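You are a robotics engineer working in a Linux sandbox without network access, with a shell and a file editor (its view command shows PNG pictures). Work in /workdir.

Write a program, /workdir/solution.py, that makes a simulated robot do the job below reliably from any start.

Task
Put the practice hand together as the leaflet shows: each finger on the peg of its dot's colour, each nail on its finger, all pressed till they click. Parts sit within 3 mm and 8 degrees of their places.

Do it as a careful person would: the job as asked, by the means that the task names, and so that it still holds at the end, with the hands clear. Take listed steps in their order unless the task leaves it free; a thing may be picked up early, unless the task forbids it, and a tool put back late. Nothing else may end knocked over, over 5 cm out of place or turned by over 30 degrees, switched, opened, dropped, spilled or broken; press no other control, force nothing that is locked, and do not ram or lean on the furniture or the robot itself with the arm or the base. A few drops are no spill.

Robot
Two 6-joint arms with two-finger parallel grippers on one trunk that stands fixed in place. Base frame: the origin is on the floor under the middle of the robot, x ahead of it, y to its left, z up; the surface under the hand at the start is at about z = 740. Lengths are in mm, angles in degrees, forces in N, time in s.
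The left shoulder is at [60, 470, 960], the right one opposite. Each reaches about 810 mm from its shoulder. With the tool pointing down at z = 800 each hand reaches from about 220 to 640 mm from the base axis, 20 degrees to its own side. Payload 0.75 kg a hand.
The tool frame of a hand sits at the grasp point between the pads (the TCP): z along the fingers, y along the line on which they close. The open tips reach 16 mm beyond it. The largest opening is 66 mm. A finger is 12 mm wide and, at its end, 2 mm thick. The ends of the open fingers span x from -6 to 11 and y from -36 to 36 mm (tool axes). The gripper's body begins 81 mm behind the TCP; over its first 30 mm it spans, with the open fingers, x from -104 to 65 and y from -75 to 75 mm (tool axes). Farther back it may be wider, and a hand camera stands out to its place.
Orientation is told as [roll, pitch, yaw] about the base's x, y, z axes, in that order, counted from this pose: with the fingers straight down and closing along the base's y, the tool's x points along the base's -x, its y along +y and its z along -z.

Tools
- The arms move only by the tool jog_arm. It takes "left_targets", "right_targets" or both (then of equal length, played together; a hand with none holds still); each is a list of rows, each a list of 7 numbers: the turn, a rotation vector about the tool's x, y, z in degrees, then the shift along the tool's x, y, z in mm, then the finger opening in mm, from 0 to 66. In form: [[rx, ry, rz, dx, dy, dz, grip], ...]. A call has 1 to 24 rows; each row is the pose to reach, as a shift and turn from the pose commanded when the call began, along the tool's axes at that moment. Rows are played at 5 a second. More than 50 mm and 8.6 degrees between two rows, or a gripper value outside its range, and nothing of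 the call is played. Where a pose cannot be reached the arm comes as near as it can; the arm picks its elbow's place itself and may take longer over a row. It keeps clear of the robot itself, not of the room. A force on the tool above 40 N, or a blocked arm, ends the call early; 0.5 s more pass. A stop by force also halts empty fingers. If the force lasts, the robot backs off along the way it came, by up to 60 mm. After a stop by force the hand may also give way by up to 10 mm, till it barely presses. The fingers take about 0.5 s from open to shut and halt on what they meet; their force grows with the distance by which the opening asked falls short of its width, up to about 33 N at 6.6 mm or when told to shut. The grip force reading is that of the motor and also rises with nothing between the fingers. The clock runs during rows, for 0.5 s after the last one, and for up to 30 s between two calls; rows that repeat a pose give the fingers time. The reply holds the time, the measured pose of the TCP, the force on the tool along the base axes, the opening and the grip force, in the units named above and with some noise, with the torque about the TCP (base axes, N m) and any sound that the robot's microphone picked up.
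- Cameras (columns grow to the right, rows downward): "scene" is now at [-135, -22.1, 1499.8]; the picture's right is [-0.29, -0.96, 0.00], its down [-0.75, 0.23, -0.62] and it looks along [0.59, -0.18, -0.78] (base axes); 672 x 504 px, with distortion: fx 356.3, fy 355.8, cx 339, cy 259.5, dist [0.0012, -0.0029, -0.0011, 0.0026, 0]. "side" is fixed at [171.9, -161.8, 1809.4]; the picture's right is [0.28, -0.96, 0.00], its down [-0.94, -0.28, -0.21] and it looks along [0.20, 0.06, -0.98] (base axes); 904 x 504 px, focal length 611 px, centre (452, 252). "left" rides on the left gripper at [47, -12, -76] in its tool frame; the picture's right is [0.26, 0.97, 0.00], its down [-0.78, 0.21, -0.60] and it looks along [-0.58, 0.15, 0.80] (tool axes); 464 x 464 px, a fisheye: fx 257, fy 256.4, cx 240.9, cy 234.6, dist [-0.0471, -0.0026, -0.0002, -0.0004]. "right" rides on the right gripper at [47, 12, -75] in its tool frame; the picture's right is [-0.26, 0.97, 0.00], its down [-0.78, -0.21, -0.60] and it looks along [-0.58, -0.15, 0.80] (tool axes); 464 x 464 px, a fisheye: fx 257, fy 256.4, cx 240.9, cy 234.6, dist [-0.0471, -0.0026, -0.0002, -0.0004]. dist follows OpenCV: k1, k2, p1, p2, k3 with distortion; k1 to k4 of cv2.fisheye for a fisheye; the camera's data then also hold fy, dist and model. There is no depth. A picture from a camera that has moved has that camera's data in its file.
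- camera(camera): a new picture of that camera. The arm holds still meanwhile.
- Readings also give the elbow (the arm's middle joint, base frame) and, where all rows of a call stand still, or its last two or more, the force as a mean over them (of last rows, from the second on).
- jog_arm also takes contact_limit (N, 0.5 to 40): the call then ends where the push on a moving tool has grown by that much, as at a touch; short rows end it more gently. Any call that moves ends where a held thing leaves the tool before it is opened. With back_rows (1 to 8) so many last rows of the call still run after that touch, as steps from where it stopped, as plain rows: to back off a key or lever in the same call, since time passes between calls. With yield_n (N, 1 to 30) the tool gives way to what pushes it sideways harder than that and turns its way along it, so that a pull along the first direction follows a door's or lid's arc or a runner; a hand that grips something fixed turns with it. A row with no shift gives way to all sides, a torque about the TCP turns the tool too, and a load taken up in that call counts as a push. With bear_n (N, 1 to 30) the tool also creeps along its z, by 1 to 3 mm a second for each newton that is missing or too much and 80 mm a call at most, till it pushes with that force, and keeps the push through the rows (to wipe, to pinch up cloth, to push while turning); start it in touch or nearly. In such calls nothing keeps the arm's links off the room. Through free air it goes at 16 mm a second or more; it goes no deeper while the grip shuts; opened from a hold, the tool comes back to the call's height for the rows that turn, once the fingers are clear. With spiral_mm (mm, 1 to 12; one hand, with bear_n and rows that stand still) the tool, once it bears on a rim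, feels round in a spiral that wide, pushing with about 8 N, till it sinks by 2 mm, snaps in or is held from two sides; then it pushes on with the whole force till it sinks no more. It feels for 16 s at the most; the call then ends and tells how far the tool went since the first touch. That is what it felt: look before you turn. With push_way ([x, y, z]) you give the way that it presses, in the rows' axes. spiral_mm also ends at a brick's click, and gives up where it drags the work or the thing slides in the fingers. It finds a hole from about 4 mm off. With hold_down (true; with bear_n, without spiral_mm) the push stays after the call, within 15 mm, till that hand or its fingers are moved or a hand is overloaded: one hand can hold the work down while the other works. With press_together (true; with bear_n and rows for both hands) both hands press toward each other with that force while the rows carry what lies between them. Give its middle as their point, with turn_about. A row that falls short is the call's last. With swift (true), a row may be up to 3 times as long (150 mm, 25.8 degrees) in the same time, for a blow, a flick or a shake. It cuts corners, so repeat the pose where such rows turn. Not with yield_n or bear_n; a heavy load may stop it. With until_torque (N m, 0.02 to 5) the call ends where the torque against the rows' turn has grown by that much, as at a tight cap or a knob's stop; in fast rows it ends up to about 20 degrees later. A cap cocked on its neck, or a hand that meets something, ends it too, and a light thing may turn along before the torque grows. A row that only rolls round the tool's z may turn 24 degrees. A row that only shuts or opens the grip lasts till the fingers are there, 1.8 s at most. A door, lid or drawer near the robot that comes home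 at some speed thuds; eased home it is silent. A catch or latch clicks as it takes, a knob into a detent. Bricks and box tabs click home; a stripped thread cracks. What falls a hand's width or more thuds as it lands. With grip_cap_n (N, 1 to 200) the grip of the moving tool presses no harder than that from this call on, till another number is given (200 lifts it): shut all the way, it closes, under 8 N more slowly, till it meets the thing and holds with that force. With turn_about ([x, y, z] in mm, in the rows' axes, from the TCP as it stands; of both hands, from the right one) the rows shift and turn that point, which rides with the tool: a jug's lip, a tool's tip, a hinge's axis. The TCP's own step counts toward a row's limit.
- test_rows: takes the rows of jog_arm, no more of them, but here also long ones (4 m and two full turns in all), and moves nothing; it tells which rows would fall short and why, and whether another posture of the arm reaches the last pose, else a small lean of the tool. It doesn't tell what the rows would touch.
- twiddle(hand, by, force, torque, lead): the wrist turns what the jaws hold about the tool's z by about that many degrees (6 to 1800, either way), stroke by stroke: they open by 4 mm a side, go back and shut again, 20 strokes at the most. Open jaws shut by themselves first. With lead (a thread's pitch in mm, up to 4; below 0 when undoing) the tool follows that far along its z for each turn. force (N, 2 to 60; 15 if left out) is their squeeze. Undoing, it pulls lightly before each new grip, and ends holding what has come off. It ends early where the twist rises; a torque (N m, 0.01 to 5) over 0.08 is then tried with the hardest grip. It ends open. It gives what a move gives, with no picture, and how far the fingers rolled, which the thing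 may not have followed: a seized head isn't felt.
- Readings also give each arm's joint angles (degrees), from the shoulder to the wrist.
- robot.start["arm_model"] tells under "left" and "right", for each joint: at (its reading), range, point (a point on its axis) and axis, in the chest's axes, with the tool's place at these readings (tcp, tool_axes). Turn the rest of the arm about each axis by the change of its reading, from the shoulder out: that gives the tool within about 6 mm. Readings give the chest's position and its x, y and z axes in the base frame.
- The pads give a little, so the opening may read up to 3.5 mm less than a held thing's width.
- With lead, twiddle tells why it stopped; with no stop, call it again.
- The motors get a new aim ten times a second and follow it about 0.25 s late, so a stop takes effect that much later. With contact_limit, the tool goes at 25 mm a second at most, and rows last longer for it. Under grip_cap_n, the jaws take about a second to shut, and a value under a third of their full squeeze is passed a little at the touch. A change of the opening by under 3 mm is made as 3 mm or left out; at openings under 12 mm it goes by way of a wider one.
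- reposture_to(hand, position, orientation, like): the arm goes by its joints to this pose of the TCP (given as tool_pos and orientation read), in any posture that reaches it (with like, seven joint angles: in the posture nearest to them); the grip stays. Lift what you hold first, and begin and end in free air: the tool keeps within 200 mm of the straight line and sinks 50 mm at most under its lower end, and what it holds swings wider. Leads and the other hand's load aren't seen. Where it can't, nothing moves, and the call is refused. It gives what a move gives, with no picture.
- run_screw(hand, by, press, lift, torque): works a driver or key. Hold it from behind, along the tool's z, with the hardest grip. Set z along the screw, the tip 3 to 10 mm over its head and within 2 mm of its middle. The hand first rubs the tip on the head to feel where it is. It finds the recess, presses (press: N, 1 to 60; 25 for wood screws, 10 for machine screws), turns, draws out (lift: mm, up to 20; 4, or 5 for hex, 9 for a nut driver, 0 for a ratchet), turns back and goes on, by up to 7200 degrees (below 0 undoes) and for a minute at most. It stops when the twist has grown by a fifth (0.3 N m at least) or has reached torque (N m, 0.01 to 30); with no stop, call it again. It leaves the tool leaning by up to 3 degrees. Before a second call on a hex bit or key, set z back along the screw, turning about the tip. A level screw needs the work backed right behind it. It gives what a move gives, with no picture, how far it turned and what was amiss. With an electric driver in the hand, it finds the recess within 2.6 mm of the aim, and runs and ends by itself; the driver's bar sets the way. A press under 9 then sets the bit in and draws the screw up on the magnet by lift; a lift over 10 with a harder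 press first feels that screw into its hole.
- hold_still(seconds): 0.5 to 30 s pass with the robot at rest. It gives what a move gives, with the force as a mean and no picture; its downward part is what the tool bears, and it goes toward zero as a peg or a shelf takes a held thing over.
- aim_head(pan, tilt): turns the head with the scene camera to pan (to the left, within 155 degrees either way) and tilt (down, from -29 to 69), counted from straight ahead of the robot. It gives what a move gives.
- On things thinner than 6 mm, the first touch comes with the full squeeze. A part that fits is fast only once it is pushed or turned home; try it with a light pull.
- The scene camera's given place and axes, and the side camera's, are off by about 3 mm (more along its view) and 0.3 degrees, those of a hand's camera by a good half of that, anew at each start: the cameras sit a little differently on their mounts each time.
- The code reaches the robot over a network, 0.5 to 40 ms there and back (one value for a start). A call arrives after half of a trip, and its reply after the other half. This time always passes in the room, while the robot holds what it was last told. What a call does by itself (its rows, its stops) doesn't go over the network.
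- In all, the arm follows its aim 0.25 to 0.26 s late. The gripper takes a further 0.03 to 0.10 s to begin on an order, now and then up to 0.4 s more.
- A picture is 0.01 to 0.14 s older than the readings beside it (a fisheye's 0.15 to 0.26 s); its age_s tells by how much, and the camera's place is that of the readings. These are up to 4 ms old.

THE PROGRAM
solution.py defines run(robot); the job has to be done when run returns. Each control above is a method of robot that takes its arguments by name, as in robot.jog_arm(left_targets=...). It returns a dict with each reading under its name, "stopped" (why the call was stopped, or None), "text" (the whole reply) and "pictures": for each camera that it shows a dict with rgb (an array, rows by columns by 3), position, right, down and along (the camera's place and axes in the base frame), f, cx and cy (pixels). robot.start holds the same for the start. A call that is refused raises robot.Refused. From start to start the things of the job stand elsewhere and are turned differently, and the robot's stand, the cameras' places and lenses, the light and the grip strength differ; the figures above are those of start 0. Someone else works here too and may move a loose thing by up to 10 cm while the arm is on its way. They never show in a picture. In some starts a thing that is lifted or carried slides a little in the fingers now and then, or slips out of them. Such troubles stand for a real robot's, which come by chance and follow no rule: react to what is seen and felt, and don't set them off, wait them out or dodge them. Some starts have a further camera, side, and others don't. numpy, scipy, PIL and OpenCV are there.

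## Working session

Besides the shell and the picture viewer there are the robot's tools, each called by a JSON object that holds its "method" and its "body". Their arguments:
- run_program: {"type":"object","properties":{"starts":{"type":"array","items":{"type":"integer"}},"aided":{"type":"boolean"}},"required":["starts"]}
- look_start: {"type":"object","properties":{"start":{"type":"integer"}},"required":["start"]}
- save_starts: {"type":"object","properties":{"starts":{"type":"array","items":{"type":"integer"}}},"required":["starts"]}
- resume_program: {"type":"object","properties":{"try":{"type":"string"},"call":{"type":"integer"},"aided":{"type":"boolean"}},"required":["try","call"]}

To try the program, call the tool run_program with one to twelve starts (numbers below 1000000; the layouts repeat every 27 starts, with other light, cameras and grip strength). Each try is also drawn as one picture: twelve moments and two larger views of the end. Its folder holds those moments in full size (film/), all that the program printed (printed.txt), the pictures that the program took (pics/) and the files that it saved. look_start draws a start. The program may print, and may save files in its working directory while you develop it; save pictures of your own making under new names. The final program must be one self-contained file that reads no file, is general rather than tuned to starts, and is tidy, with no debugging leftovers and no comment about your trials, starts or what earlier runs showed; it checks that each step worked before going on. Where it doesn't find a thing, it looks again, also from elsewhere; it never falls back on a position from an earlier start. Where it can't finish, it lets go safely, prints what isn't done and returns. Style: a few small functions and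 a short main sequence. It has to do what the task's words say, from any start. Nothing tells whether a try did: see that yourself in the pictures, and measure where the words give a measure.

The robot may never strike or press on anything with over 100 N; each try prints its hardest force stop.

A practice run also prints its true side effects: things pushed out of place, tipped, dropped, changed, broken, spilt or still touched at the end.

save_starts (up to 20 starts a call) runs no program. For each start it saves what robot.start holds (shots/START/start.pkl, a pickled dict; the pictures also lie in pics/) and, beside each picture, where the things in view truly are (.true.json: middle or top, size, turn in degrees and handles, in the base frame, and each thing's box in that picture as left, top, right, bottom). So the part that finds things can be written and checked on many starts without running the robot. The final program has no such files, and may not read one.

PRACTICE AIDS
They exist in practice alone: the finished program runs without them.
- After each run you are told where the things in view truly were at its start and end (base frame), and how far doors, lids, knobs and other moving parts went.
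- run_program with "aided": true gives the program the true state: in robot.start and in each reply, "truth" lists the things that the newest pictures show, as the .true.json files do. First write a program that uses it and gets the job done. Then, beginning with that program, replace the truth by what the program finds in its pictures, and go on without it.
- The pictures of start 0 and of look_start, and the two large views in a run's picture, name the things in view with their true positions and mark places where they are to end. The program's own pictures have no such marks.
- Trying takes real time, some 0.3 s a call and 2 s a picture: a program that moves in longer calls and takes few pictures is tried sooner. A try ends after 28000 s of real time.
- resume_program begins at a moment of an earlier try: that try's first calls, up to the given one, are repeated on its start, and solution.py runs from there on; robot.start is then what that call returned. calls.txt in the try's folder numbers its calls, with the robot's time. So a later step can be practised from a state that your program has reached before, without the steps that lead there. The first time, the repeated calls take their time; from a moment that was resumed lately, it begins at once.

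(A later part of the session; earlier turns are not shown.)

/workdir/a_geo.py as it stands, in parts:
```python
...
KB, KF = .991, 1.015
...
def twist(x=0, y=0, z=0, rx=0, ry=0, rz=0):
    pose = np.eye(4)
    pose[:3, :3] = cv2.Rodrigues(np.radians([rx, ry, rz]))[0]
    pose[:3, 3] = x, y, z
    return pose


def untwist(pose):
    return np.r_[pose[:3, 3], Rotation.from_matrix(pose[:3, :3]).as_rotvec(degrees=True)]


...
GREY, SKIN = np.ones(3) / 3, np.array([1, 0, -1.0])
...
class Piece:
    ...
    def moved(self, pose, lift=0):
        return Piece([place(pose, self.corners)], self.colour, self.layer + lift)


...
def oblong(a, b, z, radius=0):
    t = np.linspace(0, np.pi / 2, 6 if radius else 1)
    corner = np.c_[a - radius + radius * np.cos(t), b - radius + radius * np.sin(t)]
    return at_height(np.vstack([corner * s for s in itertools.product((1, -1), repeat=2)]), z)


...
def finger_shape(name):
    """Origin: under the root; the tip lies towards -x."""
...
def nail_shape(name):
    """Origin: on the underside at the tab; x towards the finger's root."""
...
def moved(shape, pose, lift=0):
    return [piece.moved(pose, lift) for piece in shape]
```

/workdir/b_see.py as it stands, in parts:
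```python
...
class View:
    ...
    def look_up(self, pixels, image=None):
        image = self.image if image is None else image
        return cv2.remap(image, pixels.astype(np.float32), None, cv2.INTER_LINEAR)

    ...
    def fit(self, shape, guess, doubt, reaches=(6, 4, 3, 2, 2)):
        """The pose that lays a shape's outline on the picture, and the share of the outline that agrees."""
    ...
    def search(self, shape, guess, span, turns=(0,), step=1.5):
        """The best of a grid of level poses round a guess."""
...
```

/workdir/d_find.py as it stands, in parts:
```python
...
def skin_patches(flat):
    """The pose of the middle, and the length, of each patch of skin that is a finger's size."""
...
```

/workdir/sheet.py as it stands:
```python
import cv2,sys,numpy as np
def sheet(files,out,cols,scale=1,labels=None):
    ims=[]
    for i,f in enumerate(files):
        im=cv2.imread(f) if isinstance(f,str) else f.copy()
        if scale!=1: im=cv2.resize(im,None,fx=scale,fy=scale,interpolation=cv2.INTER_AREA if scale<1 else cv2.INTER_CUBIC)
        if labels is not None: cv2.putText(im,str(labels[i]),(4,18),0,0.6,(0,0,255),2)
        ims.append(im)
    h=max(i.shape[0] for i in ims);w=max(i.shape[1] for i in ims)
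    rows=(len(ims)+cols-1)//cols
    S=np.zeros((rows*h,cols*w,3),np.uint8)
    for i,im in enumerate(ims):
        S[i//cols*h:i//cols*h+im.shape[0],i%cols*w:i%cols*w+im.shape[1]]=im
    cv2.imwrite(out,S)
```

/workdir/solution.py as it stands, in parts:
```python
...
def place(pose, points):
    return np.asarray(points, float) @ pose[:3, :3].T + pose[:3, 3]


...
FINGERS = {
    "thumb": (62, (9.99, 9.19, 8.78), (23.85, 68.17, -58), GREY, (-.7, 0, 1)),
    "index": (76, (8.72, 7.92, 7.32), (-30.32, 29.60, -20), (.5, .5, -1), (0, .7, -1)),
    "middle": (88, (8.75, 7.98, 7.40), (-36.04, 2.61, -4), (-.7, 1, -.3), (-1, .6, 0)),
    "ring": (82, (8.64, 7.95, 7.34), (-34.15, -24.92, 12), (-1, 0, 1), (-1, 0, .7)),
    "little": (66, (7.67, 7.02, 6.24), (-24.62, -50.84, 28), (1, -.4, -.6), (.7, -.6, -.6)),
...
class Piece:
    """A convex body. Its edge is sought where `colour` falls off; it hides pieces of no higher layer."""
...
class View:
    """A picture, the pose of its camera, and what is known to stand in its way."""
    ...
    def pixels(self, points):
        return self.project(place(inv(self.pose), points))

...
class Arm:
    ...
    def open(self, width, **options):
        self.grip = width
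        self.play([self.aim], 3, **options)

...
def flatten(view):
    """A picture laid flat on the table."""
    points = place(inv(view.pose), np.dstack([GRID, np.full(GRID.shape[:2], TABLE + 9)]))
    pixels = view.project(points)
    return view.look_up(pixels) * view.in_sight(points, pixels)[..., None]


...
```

{"method": "run_program", "body": {"starts": [38,40,42,43,47,50], "aided": true}}

```text
start 38: the program ran to its end; ended at 86 s after 43 calls; force stops 0; side effects: none; picture: runs/023_start38/film.png
truly, at the start (base frame, mm): practice thumb middle [425.0, 89.0, 748.0], turned 106.0 degrees; red false nail middle [443.0, -610.0, 768.0], turned -52.0 degrees; practice index finger middle [421.0, 244.0, 748.0], turned 144.0 degrees; pink false nail middle [482.0, -498.0, 768.0], turned -90.0 degrees; practice middle finger middle [235.0, 44.0, 748.0], turned 86.0 degrees; white false nail middle [455.0, -573.0, 768.0], turned -106.0 degrees; practice ring finger middle [525.0, 80.0, 748.0], turned 22.0 degrees; purple false nail middle [428.0, -647.0, 768.0], turned -122.0 degrees; practice little finger middle [534.0, -35.0, 748.0], turned 119.0 degrees; teal false nail middle [469.0, -534.0, 768.0], turned -138.0 degrees; practice hand base middle [420.0, -250.0, 766.0], turned -90.0 degrees; practice hand leaflet middle [714.0, -272.0, 873.0], turned -96.0 degrees
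truly, at the end (base frame, mm): practice thumb middle [425.0, 89.0, 748.0], turned 106.0 degrees; red false nail middle [443.0, -610.0, 768.0], turned -52.0 degrees; practice index finger middle [421.0, 244.0, 748.0], turned 144.0 degrees; pink false nail middle [482.0, -498.0, 768.0], turned -90.0 degrees; practice middle finger middle [235.0, 44.0, 748.0], turned 86.0 degrees; white false nail middle [455.0, -573.0, 768.0], turned -106.0 degrees; practice ring finger middle [525.0, 80.0, 748.0], turned 22.0 degrees; purple false nail middle [428.0, -647.0, 768.0], turned -122.0 degrees; practice little finger middle [534.0, -35.0, 748.0], turned 119.0 degrees; teal false nail middle [469.0, -534.0, 768.0], turned -138.0 degrees; nail holder middle [460.0, -574.0, 755.0], turned -110.0 degrees
jaw 0.8020833333333334 [ 1.29 -1.59 -0.57  0.04  0.    0.03]
jaw 0.7830508474576271 [-0.72  0.14  2.27  0.11 -0.01 -0.06]
scene base 0.2249566912651062 0.9935064935064936 [ 423.76 -248.29  754.      0.      0.      0.13] [420.0, -250.0, 766.0]
right cal 0.9540229885057471 [-7.37 -3.78 -1.19  0.47  1.33 -2.56]
right cal 0.9852631578947368 [ 1.    0.55  0.17 -0.16 -0.02  0.01]
right cal 0.9348314606741573 [ 0.94  0.9   0.43  0.5   0.14 -0.09]
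right cal 0.951063829787234 [-0.63 -0.53 -0.57  0.05 -0.04  0.04]
4 [   0.23    0.17   -0.17   -1.41   -0.84   -1.86  423.88 -249.62    0.45] [0.37 0.52 0.33 0.21 0.06 0.05]
left cal 0.9094650205761317 [-0.67  8.35 -7.86  2.41 -0.37 -0.62]
left cal 0.8416666666666667 [-0.79  1.86 -0.04  0.25  0.   -0.07]
left cal 0.9178743961352657 [ 0.36 -0.09 -0.28 -0.19  0.3  -0.21]
left cal 0.8847583643122676 [-0.13 -0.09 -0.4   0.06  0.06  0.17]
4 [  -0.63    0.01    0.22    1.47   -2.2    -1.27  425.05 -251.6    -0.56] [0.27 0.45 0.24 0.13 0.12 0.12]

start 40: the program ran to its end; ended at 88 s after 43 calls; force stops 0; side effects: none; picture: runs/023_start40/film.png
truly, at the start (base frame, mm): practice thumb middle [492.0, -49.0, 748.0], turned 176.0 degrees; red false nail middle [492.0, -576.0, 768.0], turned -31.0 degrees; practice index finger middle [490.0, 94.0, 748.0], turned -177.0 degrees; pink false nail middle [490.0, -457.0, 768.0], turned -69.0 degrees; practice middle finger middle [231.0, -27.0, 748.0], turned 8.0 degrees; white false nail middle [490.0, -537.0, 768.0], turned -85.0 degrees; practice ring finger middle [327.0, 211.0, 748.0], turned 112.0 degrees; purple false nail middle [491.0, -616.0, 768.0], turned -101.0 degrees; practice little finger middle [412.0, 128.0, 748.0], turned 126.0 degrees; teal false nail middle [491.0, -496.0, 768.0], turned -117.0 degrees; practice hand base middle [420.0, -250.0, 766.0], turned -90.0 degrees
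truly, at the end (base frame, mm): practice thumb middle [492.0, -49.0, 748.0], turned 176.0 degrees; red false nail middle [492.0, -576.0, 768.0], turned -31.0 degrees; practice index finger middle [490.0, 94.0, 748.0], turned -177.0 degrees; pink false nail middle [490.0, -457.0, 768.0], turned -69.0 degrees; practice middle finger middle [231.0, -27.0, 748.0], turned 8.0 degrees; white false nail middle [490.0, -537.0, 768.0], turned -85.0 degrees; practice ring finger middle [327.0, 211.0, 748.0], turned 112.0 degrees; purple false nail middle [491.0, -616.0, 768.0], turned -101.0 degrees; practice little finger middle [412.0, 128.0, 748.0], turned 126.0 degrees; teal false nail middle [491.0, -496.0, 768.0], turned -117.0 degrees; nail holder middle [496.0, -537.0, 755.0], turned -89.0 degrees
jaw 0.8536585365853658 [ 1.77  2.03 -3.   -0.03  0.05  0.03]
jaw 0.78125 [ 0.79  1.03  0.66  0.01 -0.06  0.03]
scene base 0.25905364751815796 0.9857142857142858 [ 418.75 -241.76  754.      0.      0.      0.53] [420.0, -250.0, 766.0]
right cal 0.9616252821670429 [ -1.37 -18.43  -0.77  -2.24   1.59  -1.22]
right cal 0.9853249475890985 [ 1.04  0.52 -0.5  -0.26  0.15  0.09]
right cal 0.9692307692307692 [ 0.17  0.28  0.02  0.34  0.1  -0.04]
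right cal 0.9748953974895398 [-0.13 -0.28 -0.28 -0.09 -0.08  0.06]
4 [   0.67   -0.22    0.49    1.15   -2.95   -1.76  422.58 -242.71    1.1 ] [0.11 0.18 0.19 0.15 0.07 0.04]
left cal 0.900398406374502 [ 7.48 -6.15  0.88  0.92 -1.67  0.66]
left cal 0.859504132231405 [-1.82  2.55 -0.53  0.19 -0.01  0.03]
left cal 0.8947368421052632 [ 0.96 -1.16  0.16 -0.34  0.29 -0.29]
left cal 0.9074074074074074 [-0.27 -0.16  0.6  -0.05  0.51  0.15]
4 [  -1.33   -0.19    0.72    1.78   -0.51   -3.52  424.42 -249.02   -0.08] [0.56 0.7  0.36 0.19 0.14 0.13]

start 42: the program ran to its end; ended at 88 s after 43 calls; force stops 0; side effects: none; picture: runs/023_start42/film.png
truly, at the start (base frame, mm): practice thumb middle [371.0, 166.0, 748.0], turned -36.0 degrees; red false nail middle [461.0, -514.0, 768.0], turned -9.0 degrees; practice index finger middle [334.0, 51.0, 748.0], turned -88.0 degrees; pink false nail middle [413.0, -405.0, 768.0], turned -47.0 degrees; practice middle finger middle [465.0, 29.0, 748.0], turned 80.0 degrees; white false nail middle [444.0, -478.0, 768.0], turned -63.0 degrees; practice ring finger middle [226.0, -25.0, 748.0], turned 154.0 degrees; purple false nail middle [476.0, -551.0, 768.0], turned -79.0 degrees; practice little finger middle [482.0, 142.0, 748.0], turned -165.0 degrees; teal false nail middle [429.0, -441.0, 768.0], turned -95.0 degrees; practice hand base middle [420.0, -200.0, 766.0], turned -90.0 degrees; practice hand leaflet middle [718.0, -228.0, 873.0], turned -78.0 degrees
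truly, at the end (base frame, mm): practice thumb middle [371.0, 166.0, 748.0], turned -36.0 degrees; red false nail middle [461.0, -514.0, 768.0], turned -9.0 degrees; practice index finger middle [334.0, 51.0, 748.0], turned -88.0 degrees; pink false nail middle [413.0, -405.0, 768.0], turned -47.0 degrees; practice middle finger middle [465.0, 29.0, 748.0], turned 80.0 degrees; white false nail middle [444.0, -478.0, 768.0], turned -63.0 degrees; practice ring finger middle [226.0, -25.0, 748.0], turned 154.0 degrees; purple false nail middle [476.0, -551.0, 768.0], turned -79.0 degrees; practice little finger middle [482.0, 142.0, 748.0], turned -165.0 degrees; teal false nail middle [429.0, -441.0, 768.0], turned -95.0 degrees; nail holder middle [449.0, -476.0, 755.0], turned -67.0 degrees
jaw 0.7980132450331126 [ 0.37  2.01  0.58 -0.06  0.01  0.01]
jaw 0.7746478873239436 [ 0.87 -2.25 -1.68  0.13 -0.08 -0.08]
scene base 0.26071155071258545 0.9916666666666667 [ 423.99 -198.32  754.      0.      0.      0.15] [420.0, -200.0, 766.0]
right cal 0.9584295612009238 [-2.14 -1.97  0.85 -0.91 -0.71  0.39]
right cal 0.9756637168141593 [-0.06 -0.36 -0.42 -0.32  0.09  0.01]
right cal 0.9885057471264368 [-0.25  0.33 -0.49  0.39  0.06  0.04]
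right cal 0.972972972972973 [-0.05 -0.23 -0.01 -0.   -0.05  0.06]
4 [  -0.53   -0.01    0.03    1.32   -0.08   -0.69  420.59 -198.77    0.03] [0.03 0.18 0.16 0.2  0.05 0.03]
left cal 0.8939393939393939 [ 1.4  -2.4   4.08 -1.29  1.45  2.43]
left cal 0.8838028169014085 [ 0.1   0.67  0.45  0.24 -0.07  0.07]
left cal 0.90625 [ 0.16  0.74  0.15 -0.15  0.38 -0.27]
left cal 0.89198606271777 [ 0.01  0.37 -0.29 -0.1   0.13 -0.07]
4 [   0.26    0.14    0.14   -2.01    0.02   -1.64  420.55 -198.23    0.1 ] [0.11 0.33 0.21 0.12 0.17 0.12]

start 43: the program ran to its end; ended at 88 s after 43 calls; force stops 0; side effects: none; picture: runs/023_start43/film.png
truly, at the start (base frame, mm): practice thumb middle [242.0, -46.0, 748.0], turned 169.0 degrees; red false nail middle [353.0, -596.0, 768.0], turned -33.0 degrees; practice index finger middle [357.0, 206.0, 748.0], turned -2.0 degrees; pink false nail middle [354.0, -477.0, 768.0], turned -71.0 degrees; practice middle finger middle [500.0, 70.0, 748.0], turned -163.0 degrees; white false nail middle [352.0, -557.0, 768.0], turned -87.0 degrees; practice ring finger middle [349.0, 57.0, 748.0], turned -112.0 degrees; purple false nail middle [352.0, -636.0, 768.0], turned -103.0 degrees; practice little finger middle [395.0, -62.0, 748.0], turned -41.0 degrees; teal false nail middle [354.0, -516.0, 768.0], turned -119.0 degrees; practice hand base middle [420.0, -300.0, 766.0], turned -90.0 degrees
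truly, at the end (base frame, mm): practice thumb middle [242.0, -46.0, 748.0], turned 169.0 degrees; red false nail middle [353.0, -596.0, 768.0], turned -33.0 degrees; practice index finger middle [357.0, 206.0, 748.0], turned -2.0 degrees; pink false nail middle [354.0, -477.0, 768.0], turned -71.0 degrees; practice middle finger middle [500.0, 70.0, 748.0], turned -163.0 degrees; white false nail middle [352.0, -557.0, 768.0], turned -87.0 degrees; practice ring finger middle [349.0, 57.0, 748.0], turned -112.0 degrees; purple false nail middle [352.0, -636.0, 768.0], turned -103.0 degrees; practice little finger middle [395.0, -62.0, 748.0], turned -41.0 degrees; teal false nail middle [354.0, -516.0, 768.0], turned -119.0 degrees; nail holder middle [358.0, -557.0, 755.0], turned -91.0 degrees
jaw 0.8154362416107382 [-1.94 -3.64  0.64  0.02 -0.01 -0.01]
jaw 0.8006756756756757 [-2.68 -0.82  2.67  0.08 -0.    0.1 ]
scene base 0.18083089590072632 1.0 [ 427.21 -306.62  754.      0.      0.     -0.46] [420.0, -300.0, 766.0]
right cal 0.9735576923076923 [-4.02  6.35  1.19 -0.54 -1.76  0.02]
right cal 0.9799554565701559 [-0.04 -0.42 -0.3  -0.15 -0.04 -0.03]
right cal 0.9568181818181818 [ 0.37  0.42 -0.72  0.29 -0.   -0.05]
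right cal 0.9765957446808511 [-0.1   0.05  0.08  0.05 -0.03 -0.01]
4 [  -1.33   -0.1     0.01    1.51    1.46   -1.7   417.27 -305.06   -0.94] [0.14 0.18 0.18 0.14 0.01 0.02]
left cal 0.926605504587156 [-10.65  -1.66  -3.9    1.85  -3.39  -3.09]
left cal 0.917098445595855 [-0.23  0.24 -1.06  0.08  0.06 -0.02]
left cal 0.93125 [ 0.83 -0.87 -0.42 -0.07  0.12 -0.2 ]
left cal 0.8530612244897959 [-1.05  0.61 -0.36  0.07  0.16 -0.01]
4 [  -1.3    -0.5     0.68    3.82   -0.33    1.33  415.34 -303.7    -0.76] [0.38 0.23 0.4  0.06 0.08 0.09]

start 47: the program ran to its end; ended at 89 s after 43 calls; force stops 0; side effects: none; picture: runs/023_start47/film.png
truly, at the start (base frame, mm): practice thumb middle [460.0, -86.0, 748.0], turned 177.0 degrees; red false nail middle [340.0, -659.0, 768.0], turned -21.0 degrees; practice index finger middle [449.0, 27.0, 748.0], turned 85.0 degrees; pink false nail middle [317.0, -542.0, 768.0], turned -59.0 degrees; practice middle finger middle [366.0, -156.0, 748.0], turned 98.0 degrees; white false nail middle [332.0, -621.0, 768.0], turned -75.0 degrees; practice ring finger middle [283.0, -78.0, 748.0], turned 69.0 degrees; purple false nail middle [347.0, -699.0, 768.0], turned -91.0 degrees; practice little finger middle [229.0, 84.0, 748.0], turned -130.0 degrees; teal false nail middle [325.0, -581.0, 768.0], turned -107.0 degrees; practice hand base middle [420.0, -350.0, 766.0], turned -90.0 degrees; practice hand leaflet middle [703.0, -367.0, 873.0], turned -77.0 degrees
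truly, at the end (base frame, mm): practice thumb middle [460.0, -86.0, 748.0], turned 177.0 degrees; red false nail middle [340.0, -659.0, 768.0], turned -21.0 degrees; practice index finger middle [449.0, 27.0, 748.0], turned 85.0 degrees; pink false nail middle [317.0, -542.0, 768.0], turned -59.0 degrees; practice middle finger middle [366.0, -156.0, 748.0], turned 98.0 degrees; white false nail middle [332.0, -621.0, 768.0], turned -75.0 degrees; practice ring finger middle [283.0, -78.0, 748.0], turned 69.0 degrees; purple false nail middle [347.0, -699.0, 768.0], turned -91.0 degrees; practice little finger middle [229.0, 84.0, 748.0], turned -130.0 degrees; teal false nail middle [325.0, -581.0, 768.0], turned -107.0 degrees; nail holder middle [337.0, -619.0, 755.0], turned -79.0 degrees
jaw 0.856140350877193 [ 0.03 -0.94 -1.67 -0.05 -0.03  0.1 ]
jaw 0.7929824561403509 [ 2.34  1.07 -1.85  0.12 -0.1  -0.08]
scene base 0.2518478035926819 1.0 [ 417.95 -344.34  754.      0.      0.      0.2 ] [420.0, -350.0, 766.0]
right cal 0.9411764705882353 [ 2.79 -8.27  0.5  -1.28 -0.08 -0.12]
right cal 0.9564270152505446 [ 0.81  0.01 -0.8  -0.2   0.06 -0.  ]
right cal 0.9631236442516269 [ 0.28  0.58  0.25  0.26 -0.   -0.06]
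right cal 0.9635193133047211 [-0.32 -0.18 -0.07 -0.08  0.08  0.03]
4 [   0.02   -0.35    0.47    1.61   -0.6    -1.52  418.6  -345.16    0.61] [0.2  0.25 0.25 0.13 0.04 0.03]
left cal 0.8975609756097561 [-6.35  0.28 -9.74  1.34  1.51 -1.69]
left cal 0.8630952380952381 [ 0.61 -0.03 -0.91 -0.05  0.16 -0.11]
left cal 0.8321167883211679 [ 1.23 -1.49 -1.05 -0.04 -0.07  0.01]
left cal 0.8888888888888888 [-0.53  0.25  0.15 -0.03  0.25 -0.03]
4 [   0.18   -0.55    1.07   -0.96   -2.33    0.84  421.74 -350.28   -0.69] [0.39 0.4  0.44 0.05 0.08 0.04]

start 50: the program ran to its end; ended at 85 s after 43 calls; force stops 0; side effects: none; picture: runs/023_start50/film.png
truly, at the start (base frame, mm): practice thumb middle [346.0, 91.0, 748.0], turned 27.0 degrees; red false nail middle [462.0, -561.0, 768.0], turned -54.0 degrees; practice index finger middle [460.0, 68.0, 748.0], turned -169.0 degrees; pink false nail middle [505.0, -450.0, 768.0], turned -92.0 degrees; practice middle finger middle [345.0, -44.0, 748.0], turned -85.0 degrees; white false nail middle [475.0, -524.0, 768.0], turned -108.0 degrees; practice ring finger middle [241.0, 107.0, 748.0], turned 19.0 degrees; purple false nail middle [447.0, -598.0, 768.0], turned -124.0 degrees; practice little finger middle [513.0, -39.0, 748.0], turned 29.0 degrees; teal false nail middle [491.0, -487.0, 768.0], turned -140.0 degrees; practice hand base middle [420.0, -250.0, 766.0], turned -90.0 degrees; practice hand leaflet middle [720.0, -129.0, 873.0], turned -73.0 degrees; nail holder middle [481.0, -526.0, 755.0], turned -112.0 degrees
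truly, at the end (base frame, mm): practice thumb middle [346.0, 91.0, 748.0], turned 27.0 degrees; red false nail middle [462.0, -561.0, 768.0], turned -54.0 degrees; practice index finger middle [460.0, 68.0, 748.0], turned -169.0 degrees; pink false nail middle [505.0, -450.0, 768.0], turned -92.0 degrees; practice middle finger middle [345.0, -44.0, 748.0], turned -85.0 degrees; white false nail middle [475.0, -524.0, 768.0], turned -108.0 degrees; practice ring finger middle [241.0, 107.0, 748.0], turned 19.0 degrees; purple false nail middle [447.0, -598.0, 768.0], turned -124.0 degrees; practice little finger middle [513.0, -39.0, 748.0], turned 29.0 degrees; teal false nail middle [491.0, -487.0, 768.0], turned -140.0 degrees; nail holder middle [481.0, -526.0, 755.0], turned -112.0 degrees
jaw 0.7581699346405228 [-0.15 -0.36  1.9  -0.14 -0.03  0.16]
jaw 0.8546712802768166 [ 1.05 -2.15 -0.32  0.12  0.03 -0.01]
scene base 0.2122427225112915 0.9933333333333333 [ 419.43 -251.49  754.      0.      0.     -0.1 ] [420.0, -250.0, 766.0]
right cal 0.9786223277909739 [  3.48 -13.49  -1.92  -4.99  -0.44   0.7 ]
right cal 0.9722863741339491 [ 1.78  0.85  0.94 -0.16  0.17 -0.05]
right cal 0.9695550351288056 [ 0.49  0.15 -0.6   0.38  0.04 -0.01]
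right cal 0.9579646017699115 [-0.33 -0.38  0.45 -0.01 -0.05 -0.03]
4 [  -1.24   -0.44    0.31    5.31   -2.29   -3.88  424.41 -245.32    0.11] [0.28 0.21 0.34 0.17 0.09 0.02]
left cal 0.9791666666666666 [-6.42 -5.72  1.41  0.1  -0.02 -0.32]
left cal 0.9665271966527197 [-0.84  1.28  0.17  0.33  0.22 -0.15]
left cal 0.9609756097560975 [-0.32  0.58 -0.08 -0.12  0.26 -0.13]
left cal 0.9854545454545455 [ 0.02  0.3  -0.02 -0.02  0.16  0.26]
4 [  -0.77    0.07    0.34   -0.08   -0.64   -0.73  425.   -247.39   -0.25] [0.31 0.35 0.15 0.12 0.13 0.13]
```

```bash
cd /workdir; cat > t5.py <<'E'
from solution import *
import pickle,glob,sys,time
from sheet import sheet
def load(e):
    v=View.__new__(View); v.__dict__.update(e['view']); v.image=v.image.astype(np.float32)
    v.hiding=[Piece([p['corners']],p['colour'],p['layer']) for p in v.hiding]; return v
if __name__=='__main__':
  ims=[];maps=[]
  for d in sorted(glob.glob('runs/023_*')):
    for e in pickle.load(open(d+'/log.pkl','rb')):
        v=load(e)
        if e['tag'][:2]=='f_':
            n=e['tag'][2:];c=v.pixels(place(e['poses'][0],(-FINGERS[n][0]/2,0,8))).astype(int)
            im=cv2.getRectSubPix(np.clip(v.image,0,255).astype(np.uint8),(120,120),tuple(c.astype(float)))[::-1,::-1,::-1]
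            ims.append(cv2.resize(im,None,fx=1.5,fy=1.5,interpolation=cv2.INTER_CUBIC))
        if e['tag']=='scene': maps.append(np.clip(flatten(v)[::-1,::-1,::-1],0,255).astype(np.uint8))
  sheet(ims,'view/b.png',10);sheet(maps,'view/a.png',3,.87)
  a,b=cv2.imread('view/a.png'),cv2.imread('view/b.png');cv2.imwrite('view/a.png',np.vstack([a[:,:1800],b]))
E
python3 t5.py
```

```text
(no output)
```

View /workdir/view/a.png

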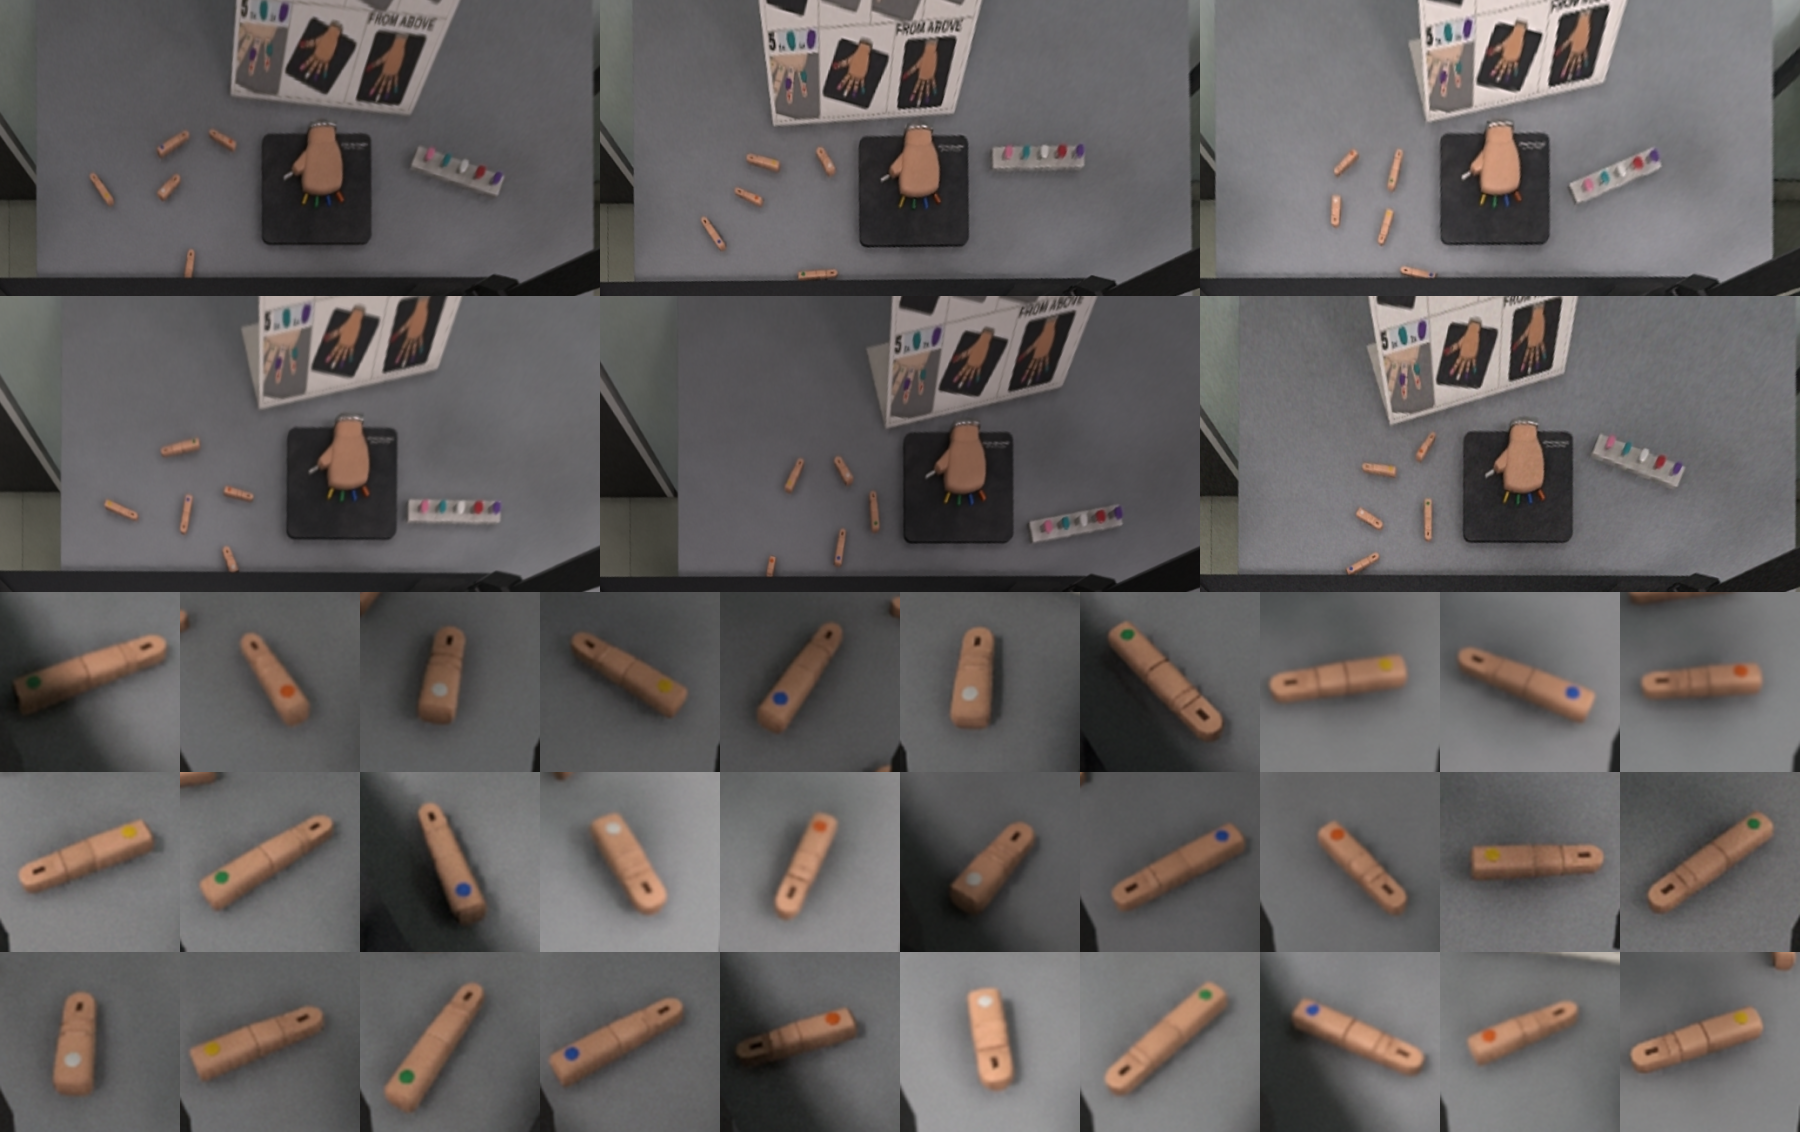

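```bash
cd /workdir; cat > t6.py <<'E'
from t5 import *
import collections
C=collections.defaultdict(list)
def col(v,p):
    ring=np.array([(0,0,0),(1.5,0,0),(-1.5,0,0),(0,1.5,0),(0,-1.5,0)])
    return np.median(v.look_up(v.pixels(p+ring)[None])[0],0)
for d in sorted(glob.glob('runs/023_*')):
    for e in pickle.load(open(d+'/log.pkl','rb')):
        v=load(e)
        if e['tag'][:2]=='f_':
            n=e['tag'][2:];c=place(e['poses'][0],(-FINGERS[n][0]/2,0,0))
            ps=skin_patches(flatten(v)); m,l=min(ps,key=lambda p:norm(p[0][:3,3]-c))
            g=max((m@twist(rz=t)@twist(FINGERS[n][0]/2) for t in (0,180)),key=lambda g:g[:3,0]@e['poses'][0][:3,0])
            p,sh=v.fit(finger_shape(n),g,(6,6,2,1,1,8),(8,6,4,2,2))
            print(d[-2:],n,'len %.0f'%(l-FINGERS[n][0]),'share %.2f'%sh,untwist(inv(g)@p),untwist(inv(e['poses'][0])@p)[[0,1,2,5]])
            C[n].append(col(v,place(p,(-11.7,0,17.1))));C['skin'].append(col(v,place(p,(-22,0,17))));C['slot'].append(col(v,place(p,(11.7-FINGERS[n][0]*KF,0,11.5))))
        if e['tag']=='scene': T=e['truth']
        if e['tag']=='holder':
            h=T['nail holder'];H=twist(*h['centre'][:2],769,rz=h['yaw']+90)
            S=[Piece([oblong(23.7, 104.8, -19)], GREY, 0)]+sum([moved(nail_shape(n),twist(y=80-40*k)) for k,n in enumerate(['pink', 'teal', 'white', 'red', 'purple'])],[])
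            H2,sh=v.fit(S,v.search(S,H,10,(-3,0,3)),(5,5,3,1,1,3));print('holder',sh,untwist(inv(H)@H2))
            for k,n in enumerate(['pink', 'teal', 'white', 'red', 'purple']): C[n].append(col(v,place(H2,(-6,80-40*k,4))))
for k,c in C.items():
    c=np.array(c);ch=c/c.mean(1,keepdims=True);print(k,c.mean(0),ch.mean(0),ch.std(0))
E
python3 t6.py
```

```text
holder 0.9455445544554455 [ 5.12 -3.04  0.21 -0.52 -0.29  1.03]
38 middle len 4 share 0.80 [ 0.65  0.79  1.71 -0.05  0.64 -1.27] [-4.07 -4.51  1.71  0.21]
38 little len 9 share 0.95 [ 0.71 -0.17  1.24  0.06  0.72  1.42] [-2.85  3.63  1.24  0.73]
38 thumb len 7 share 1.00 [1.65 0.54 2.1  0.1  0.78 2.41] [-4.91 -4.37  2.1  -0.59]
38 index len 4 share 0.99 [ 0.96 -0.44  0.61  0.15  0.4   0.31] [-5.68  4.1   0.61 -0.  ]
38 ring len 7 share 0.99 [-0.21 -0.18 -0.45 -0.2   0.03  0.16] [-5.79 -5.92 -0.45 -0.15]
holder 0.9950248756218906 [ 8.    7.8  -0.21 -0.45  0.04  0.55]
40 thumb len 9 share 1.00 [ 1.35  0.51  2.48 -0.04  0.86 -0.78] [-3.35 -8.08  2.48  0.96]
40 middle len 10 share 0.97 [-2.15  0.42  1.11 -0.09 -0.38  0.71] [3.97 2.66 1.11 1.68]
40 index len 5 share 1.00 [-0.65 -0.28 -0.28  0.12 -0.09 -1.84] [-5.17  1.95 -0.28 -0.1 ]
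40 ring len 1 share 0.98 [ 0.52  1.4  -1.7   0.21 -0.42 -0.31] [-2.53 -1.02 -1.7  -0.62]
40 little len 3 share 1.00 [-0.29 -0.08 -0.08  0.26  0.02 -0.22] [-4.28 -0.21 -0.08  0.22]
holder 0.9787234042553191 [ 0.2  -0.6   0.81 -0.36 -0.12  0.32]
42 index len 4 share 1.00 [-1.22 -1.45  0.84  0.12  0.15 -2.36] [-0.69  2.62  0.84  0.39]
42 middle len 5 share 1.00 [ 1.14  0.6   0.77 -0.07  0.42 -0.52] [-1.77 -0.88  0.77 -0.56]
42 ring len 7 share 0.95 [-0.29  0.28 -0.44  0.16  0.09  0.58] [-3.69  0.5  -0.44  0.54]
42 thumb len 9 share 1.00 [-1.58  0.96  1.39 -0.2  -0.21  1.06] [-1.55  1.07  1.39 -0.14]
42 little len 10 share 0.98 [-1.68 -1.33  0.72 -0.07 -0.09 -1.66] [-3.11  1.12  0.72  0.34]
holder 0.97165991902834 [-6.16 -3.72  1.73  0.24 -0.4  -0.58]
43 thumb len 6 share 0.90 [ 0.03  0.44  0.81 -0.01  0.37 -1.08] [-0.06  4.41  0.81 -1.53]
43 ring len 3 share 1.00 [-0.47  1.15 -2.39  0.06 -0.25 -1.19] [ 3.36 -5.01 -2.39 -0.65]
43 little len 8 share 1.00 [-1.    0.23  0.06 -0.17 -0.07  0.4 ] [-7.84 -2.89  0.06 -0.64]
43 index len 4 share 1.00 [ 0.6   0.47  0.2  -0.26  0.5   0.67] [-4.86 -0.05  0.2  -1.29]
43 middle len 9 share 0.99 [-1.42 -0.07  0.45  0.08 -0.19 -0.18] [ 2.47 -1.86  0.45 -0.65]
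holder 0.9741379310344828 [ 1.53  1.73  1.07 -0.33 -0.05  0.34]
47 thumb len 9 share 0.95 [ 1.25  0.29  2.34 -0.07  0.91 -0.78] [ 0.59 -6.12  2.34 -0.04]
47 index len 4 share 1.00 [ 1.05  1.41  1.71 -0.18  0.77 -0.87] [ 5.38 -2.64  1.71 -0.31]
47 middle len 5 share 1.00 [ 1.07  0.5   1.33 -0.05  0.42 -0.87] [ 2.89 -4.06  1.33  0.57]
47 ring len 3 share 1.00 [ 0.58  0.59  0.32 -0.2   0.14  0.79] [ 3.67 -4.2   0.32  0.33]
47 little len 4 share 0.82 [-0.34 -1.69  1.05  0.14  0.25 -2.25] [-6.54  3.27  1.05  0.29]
holder 0.961038961038961 [ 3.25  8.68  3.05  0.05 -0.56  0.61]
50 thumb len 11 share 1.00 [-2.47  0.06  1.41  0.1  -0.02 -0.83] [ 2.14 -0.58  1.41  0.42]
50 middle len 4 share 1.00 [-0.92  0.88 -0.76 -0.04  0.15  0.92] [ 2.14  3.07 -0.76 -0.08]
50 ring len 4 share 0.99 [ 0.01 -2.59 -3.33 -0.16 -0.2   0.19] [-0.34 -6.22 -3.33  0.16]
50 little len 3 share 1.00 [ 1.    1.26  0.8  -0.17  0.3   1.36] [-0.75 -7.17  0.8   0.67]
50 index len 5 share 0.99 [-0.99 -0.17 -0.27  0.2  -0.14 -1.69] [-5.7   2.86 -0.27 -0.83]
pink [35.67 35.01 33.96] [1.02 1.   0.97] [0.01 0.01 0.01]
teal [ 34.5  113.53 117.54] [0.39 1.28 1.33] [0.02 0.01 0.01]
white [190.05 184.5  178.96] [1.03 1.   0.97] [0. 0. 0.]
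red [143.06  39.17  46.2 ] [1.88 0.51 0.61] [0.04 0.02 0.02]
purple [33.6  29.81 34.23] [1.04 0.95 1.01] [0.03 0.11 0.13]
middle [37.51 93.36 51.73] [0.62 1.53 0.85] [0.06 0.05 0.02]
skin [161.56 118.33  91.99] [1.3  0.95 0.74] [0.01 0.   0.01]
slot [74.92 47.08 30.47] [1.51 0.92 0.57] [0.11 0.02 0.11]
little [168.71  74.66  30.11] [1.85 0.82 0.33] [0.04 0.01 0.04]
thumb [159.97 155.55 149.03] [1.03 1.   0.96] [0.01 0.   0.01]
index [157.64 124.09  22.75] [1.55 1.22 0.22] [0.02 0.01 0.03]
ring [ 38.46  64.74 124.42] [0.5  0.85 1.65] [0.04 0.   0.04]
```

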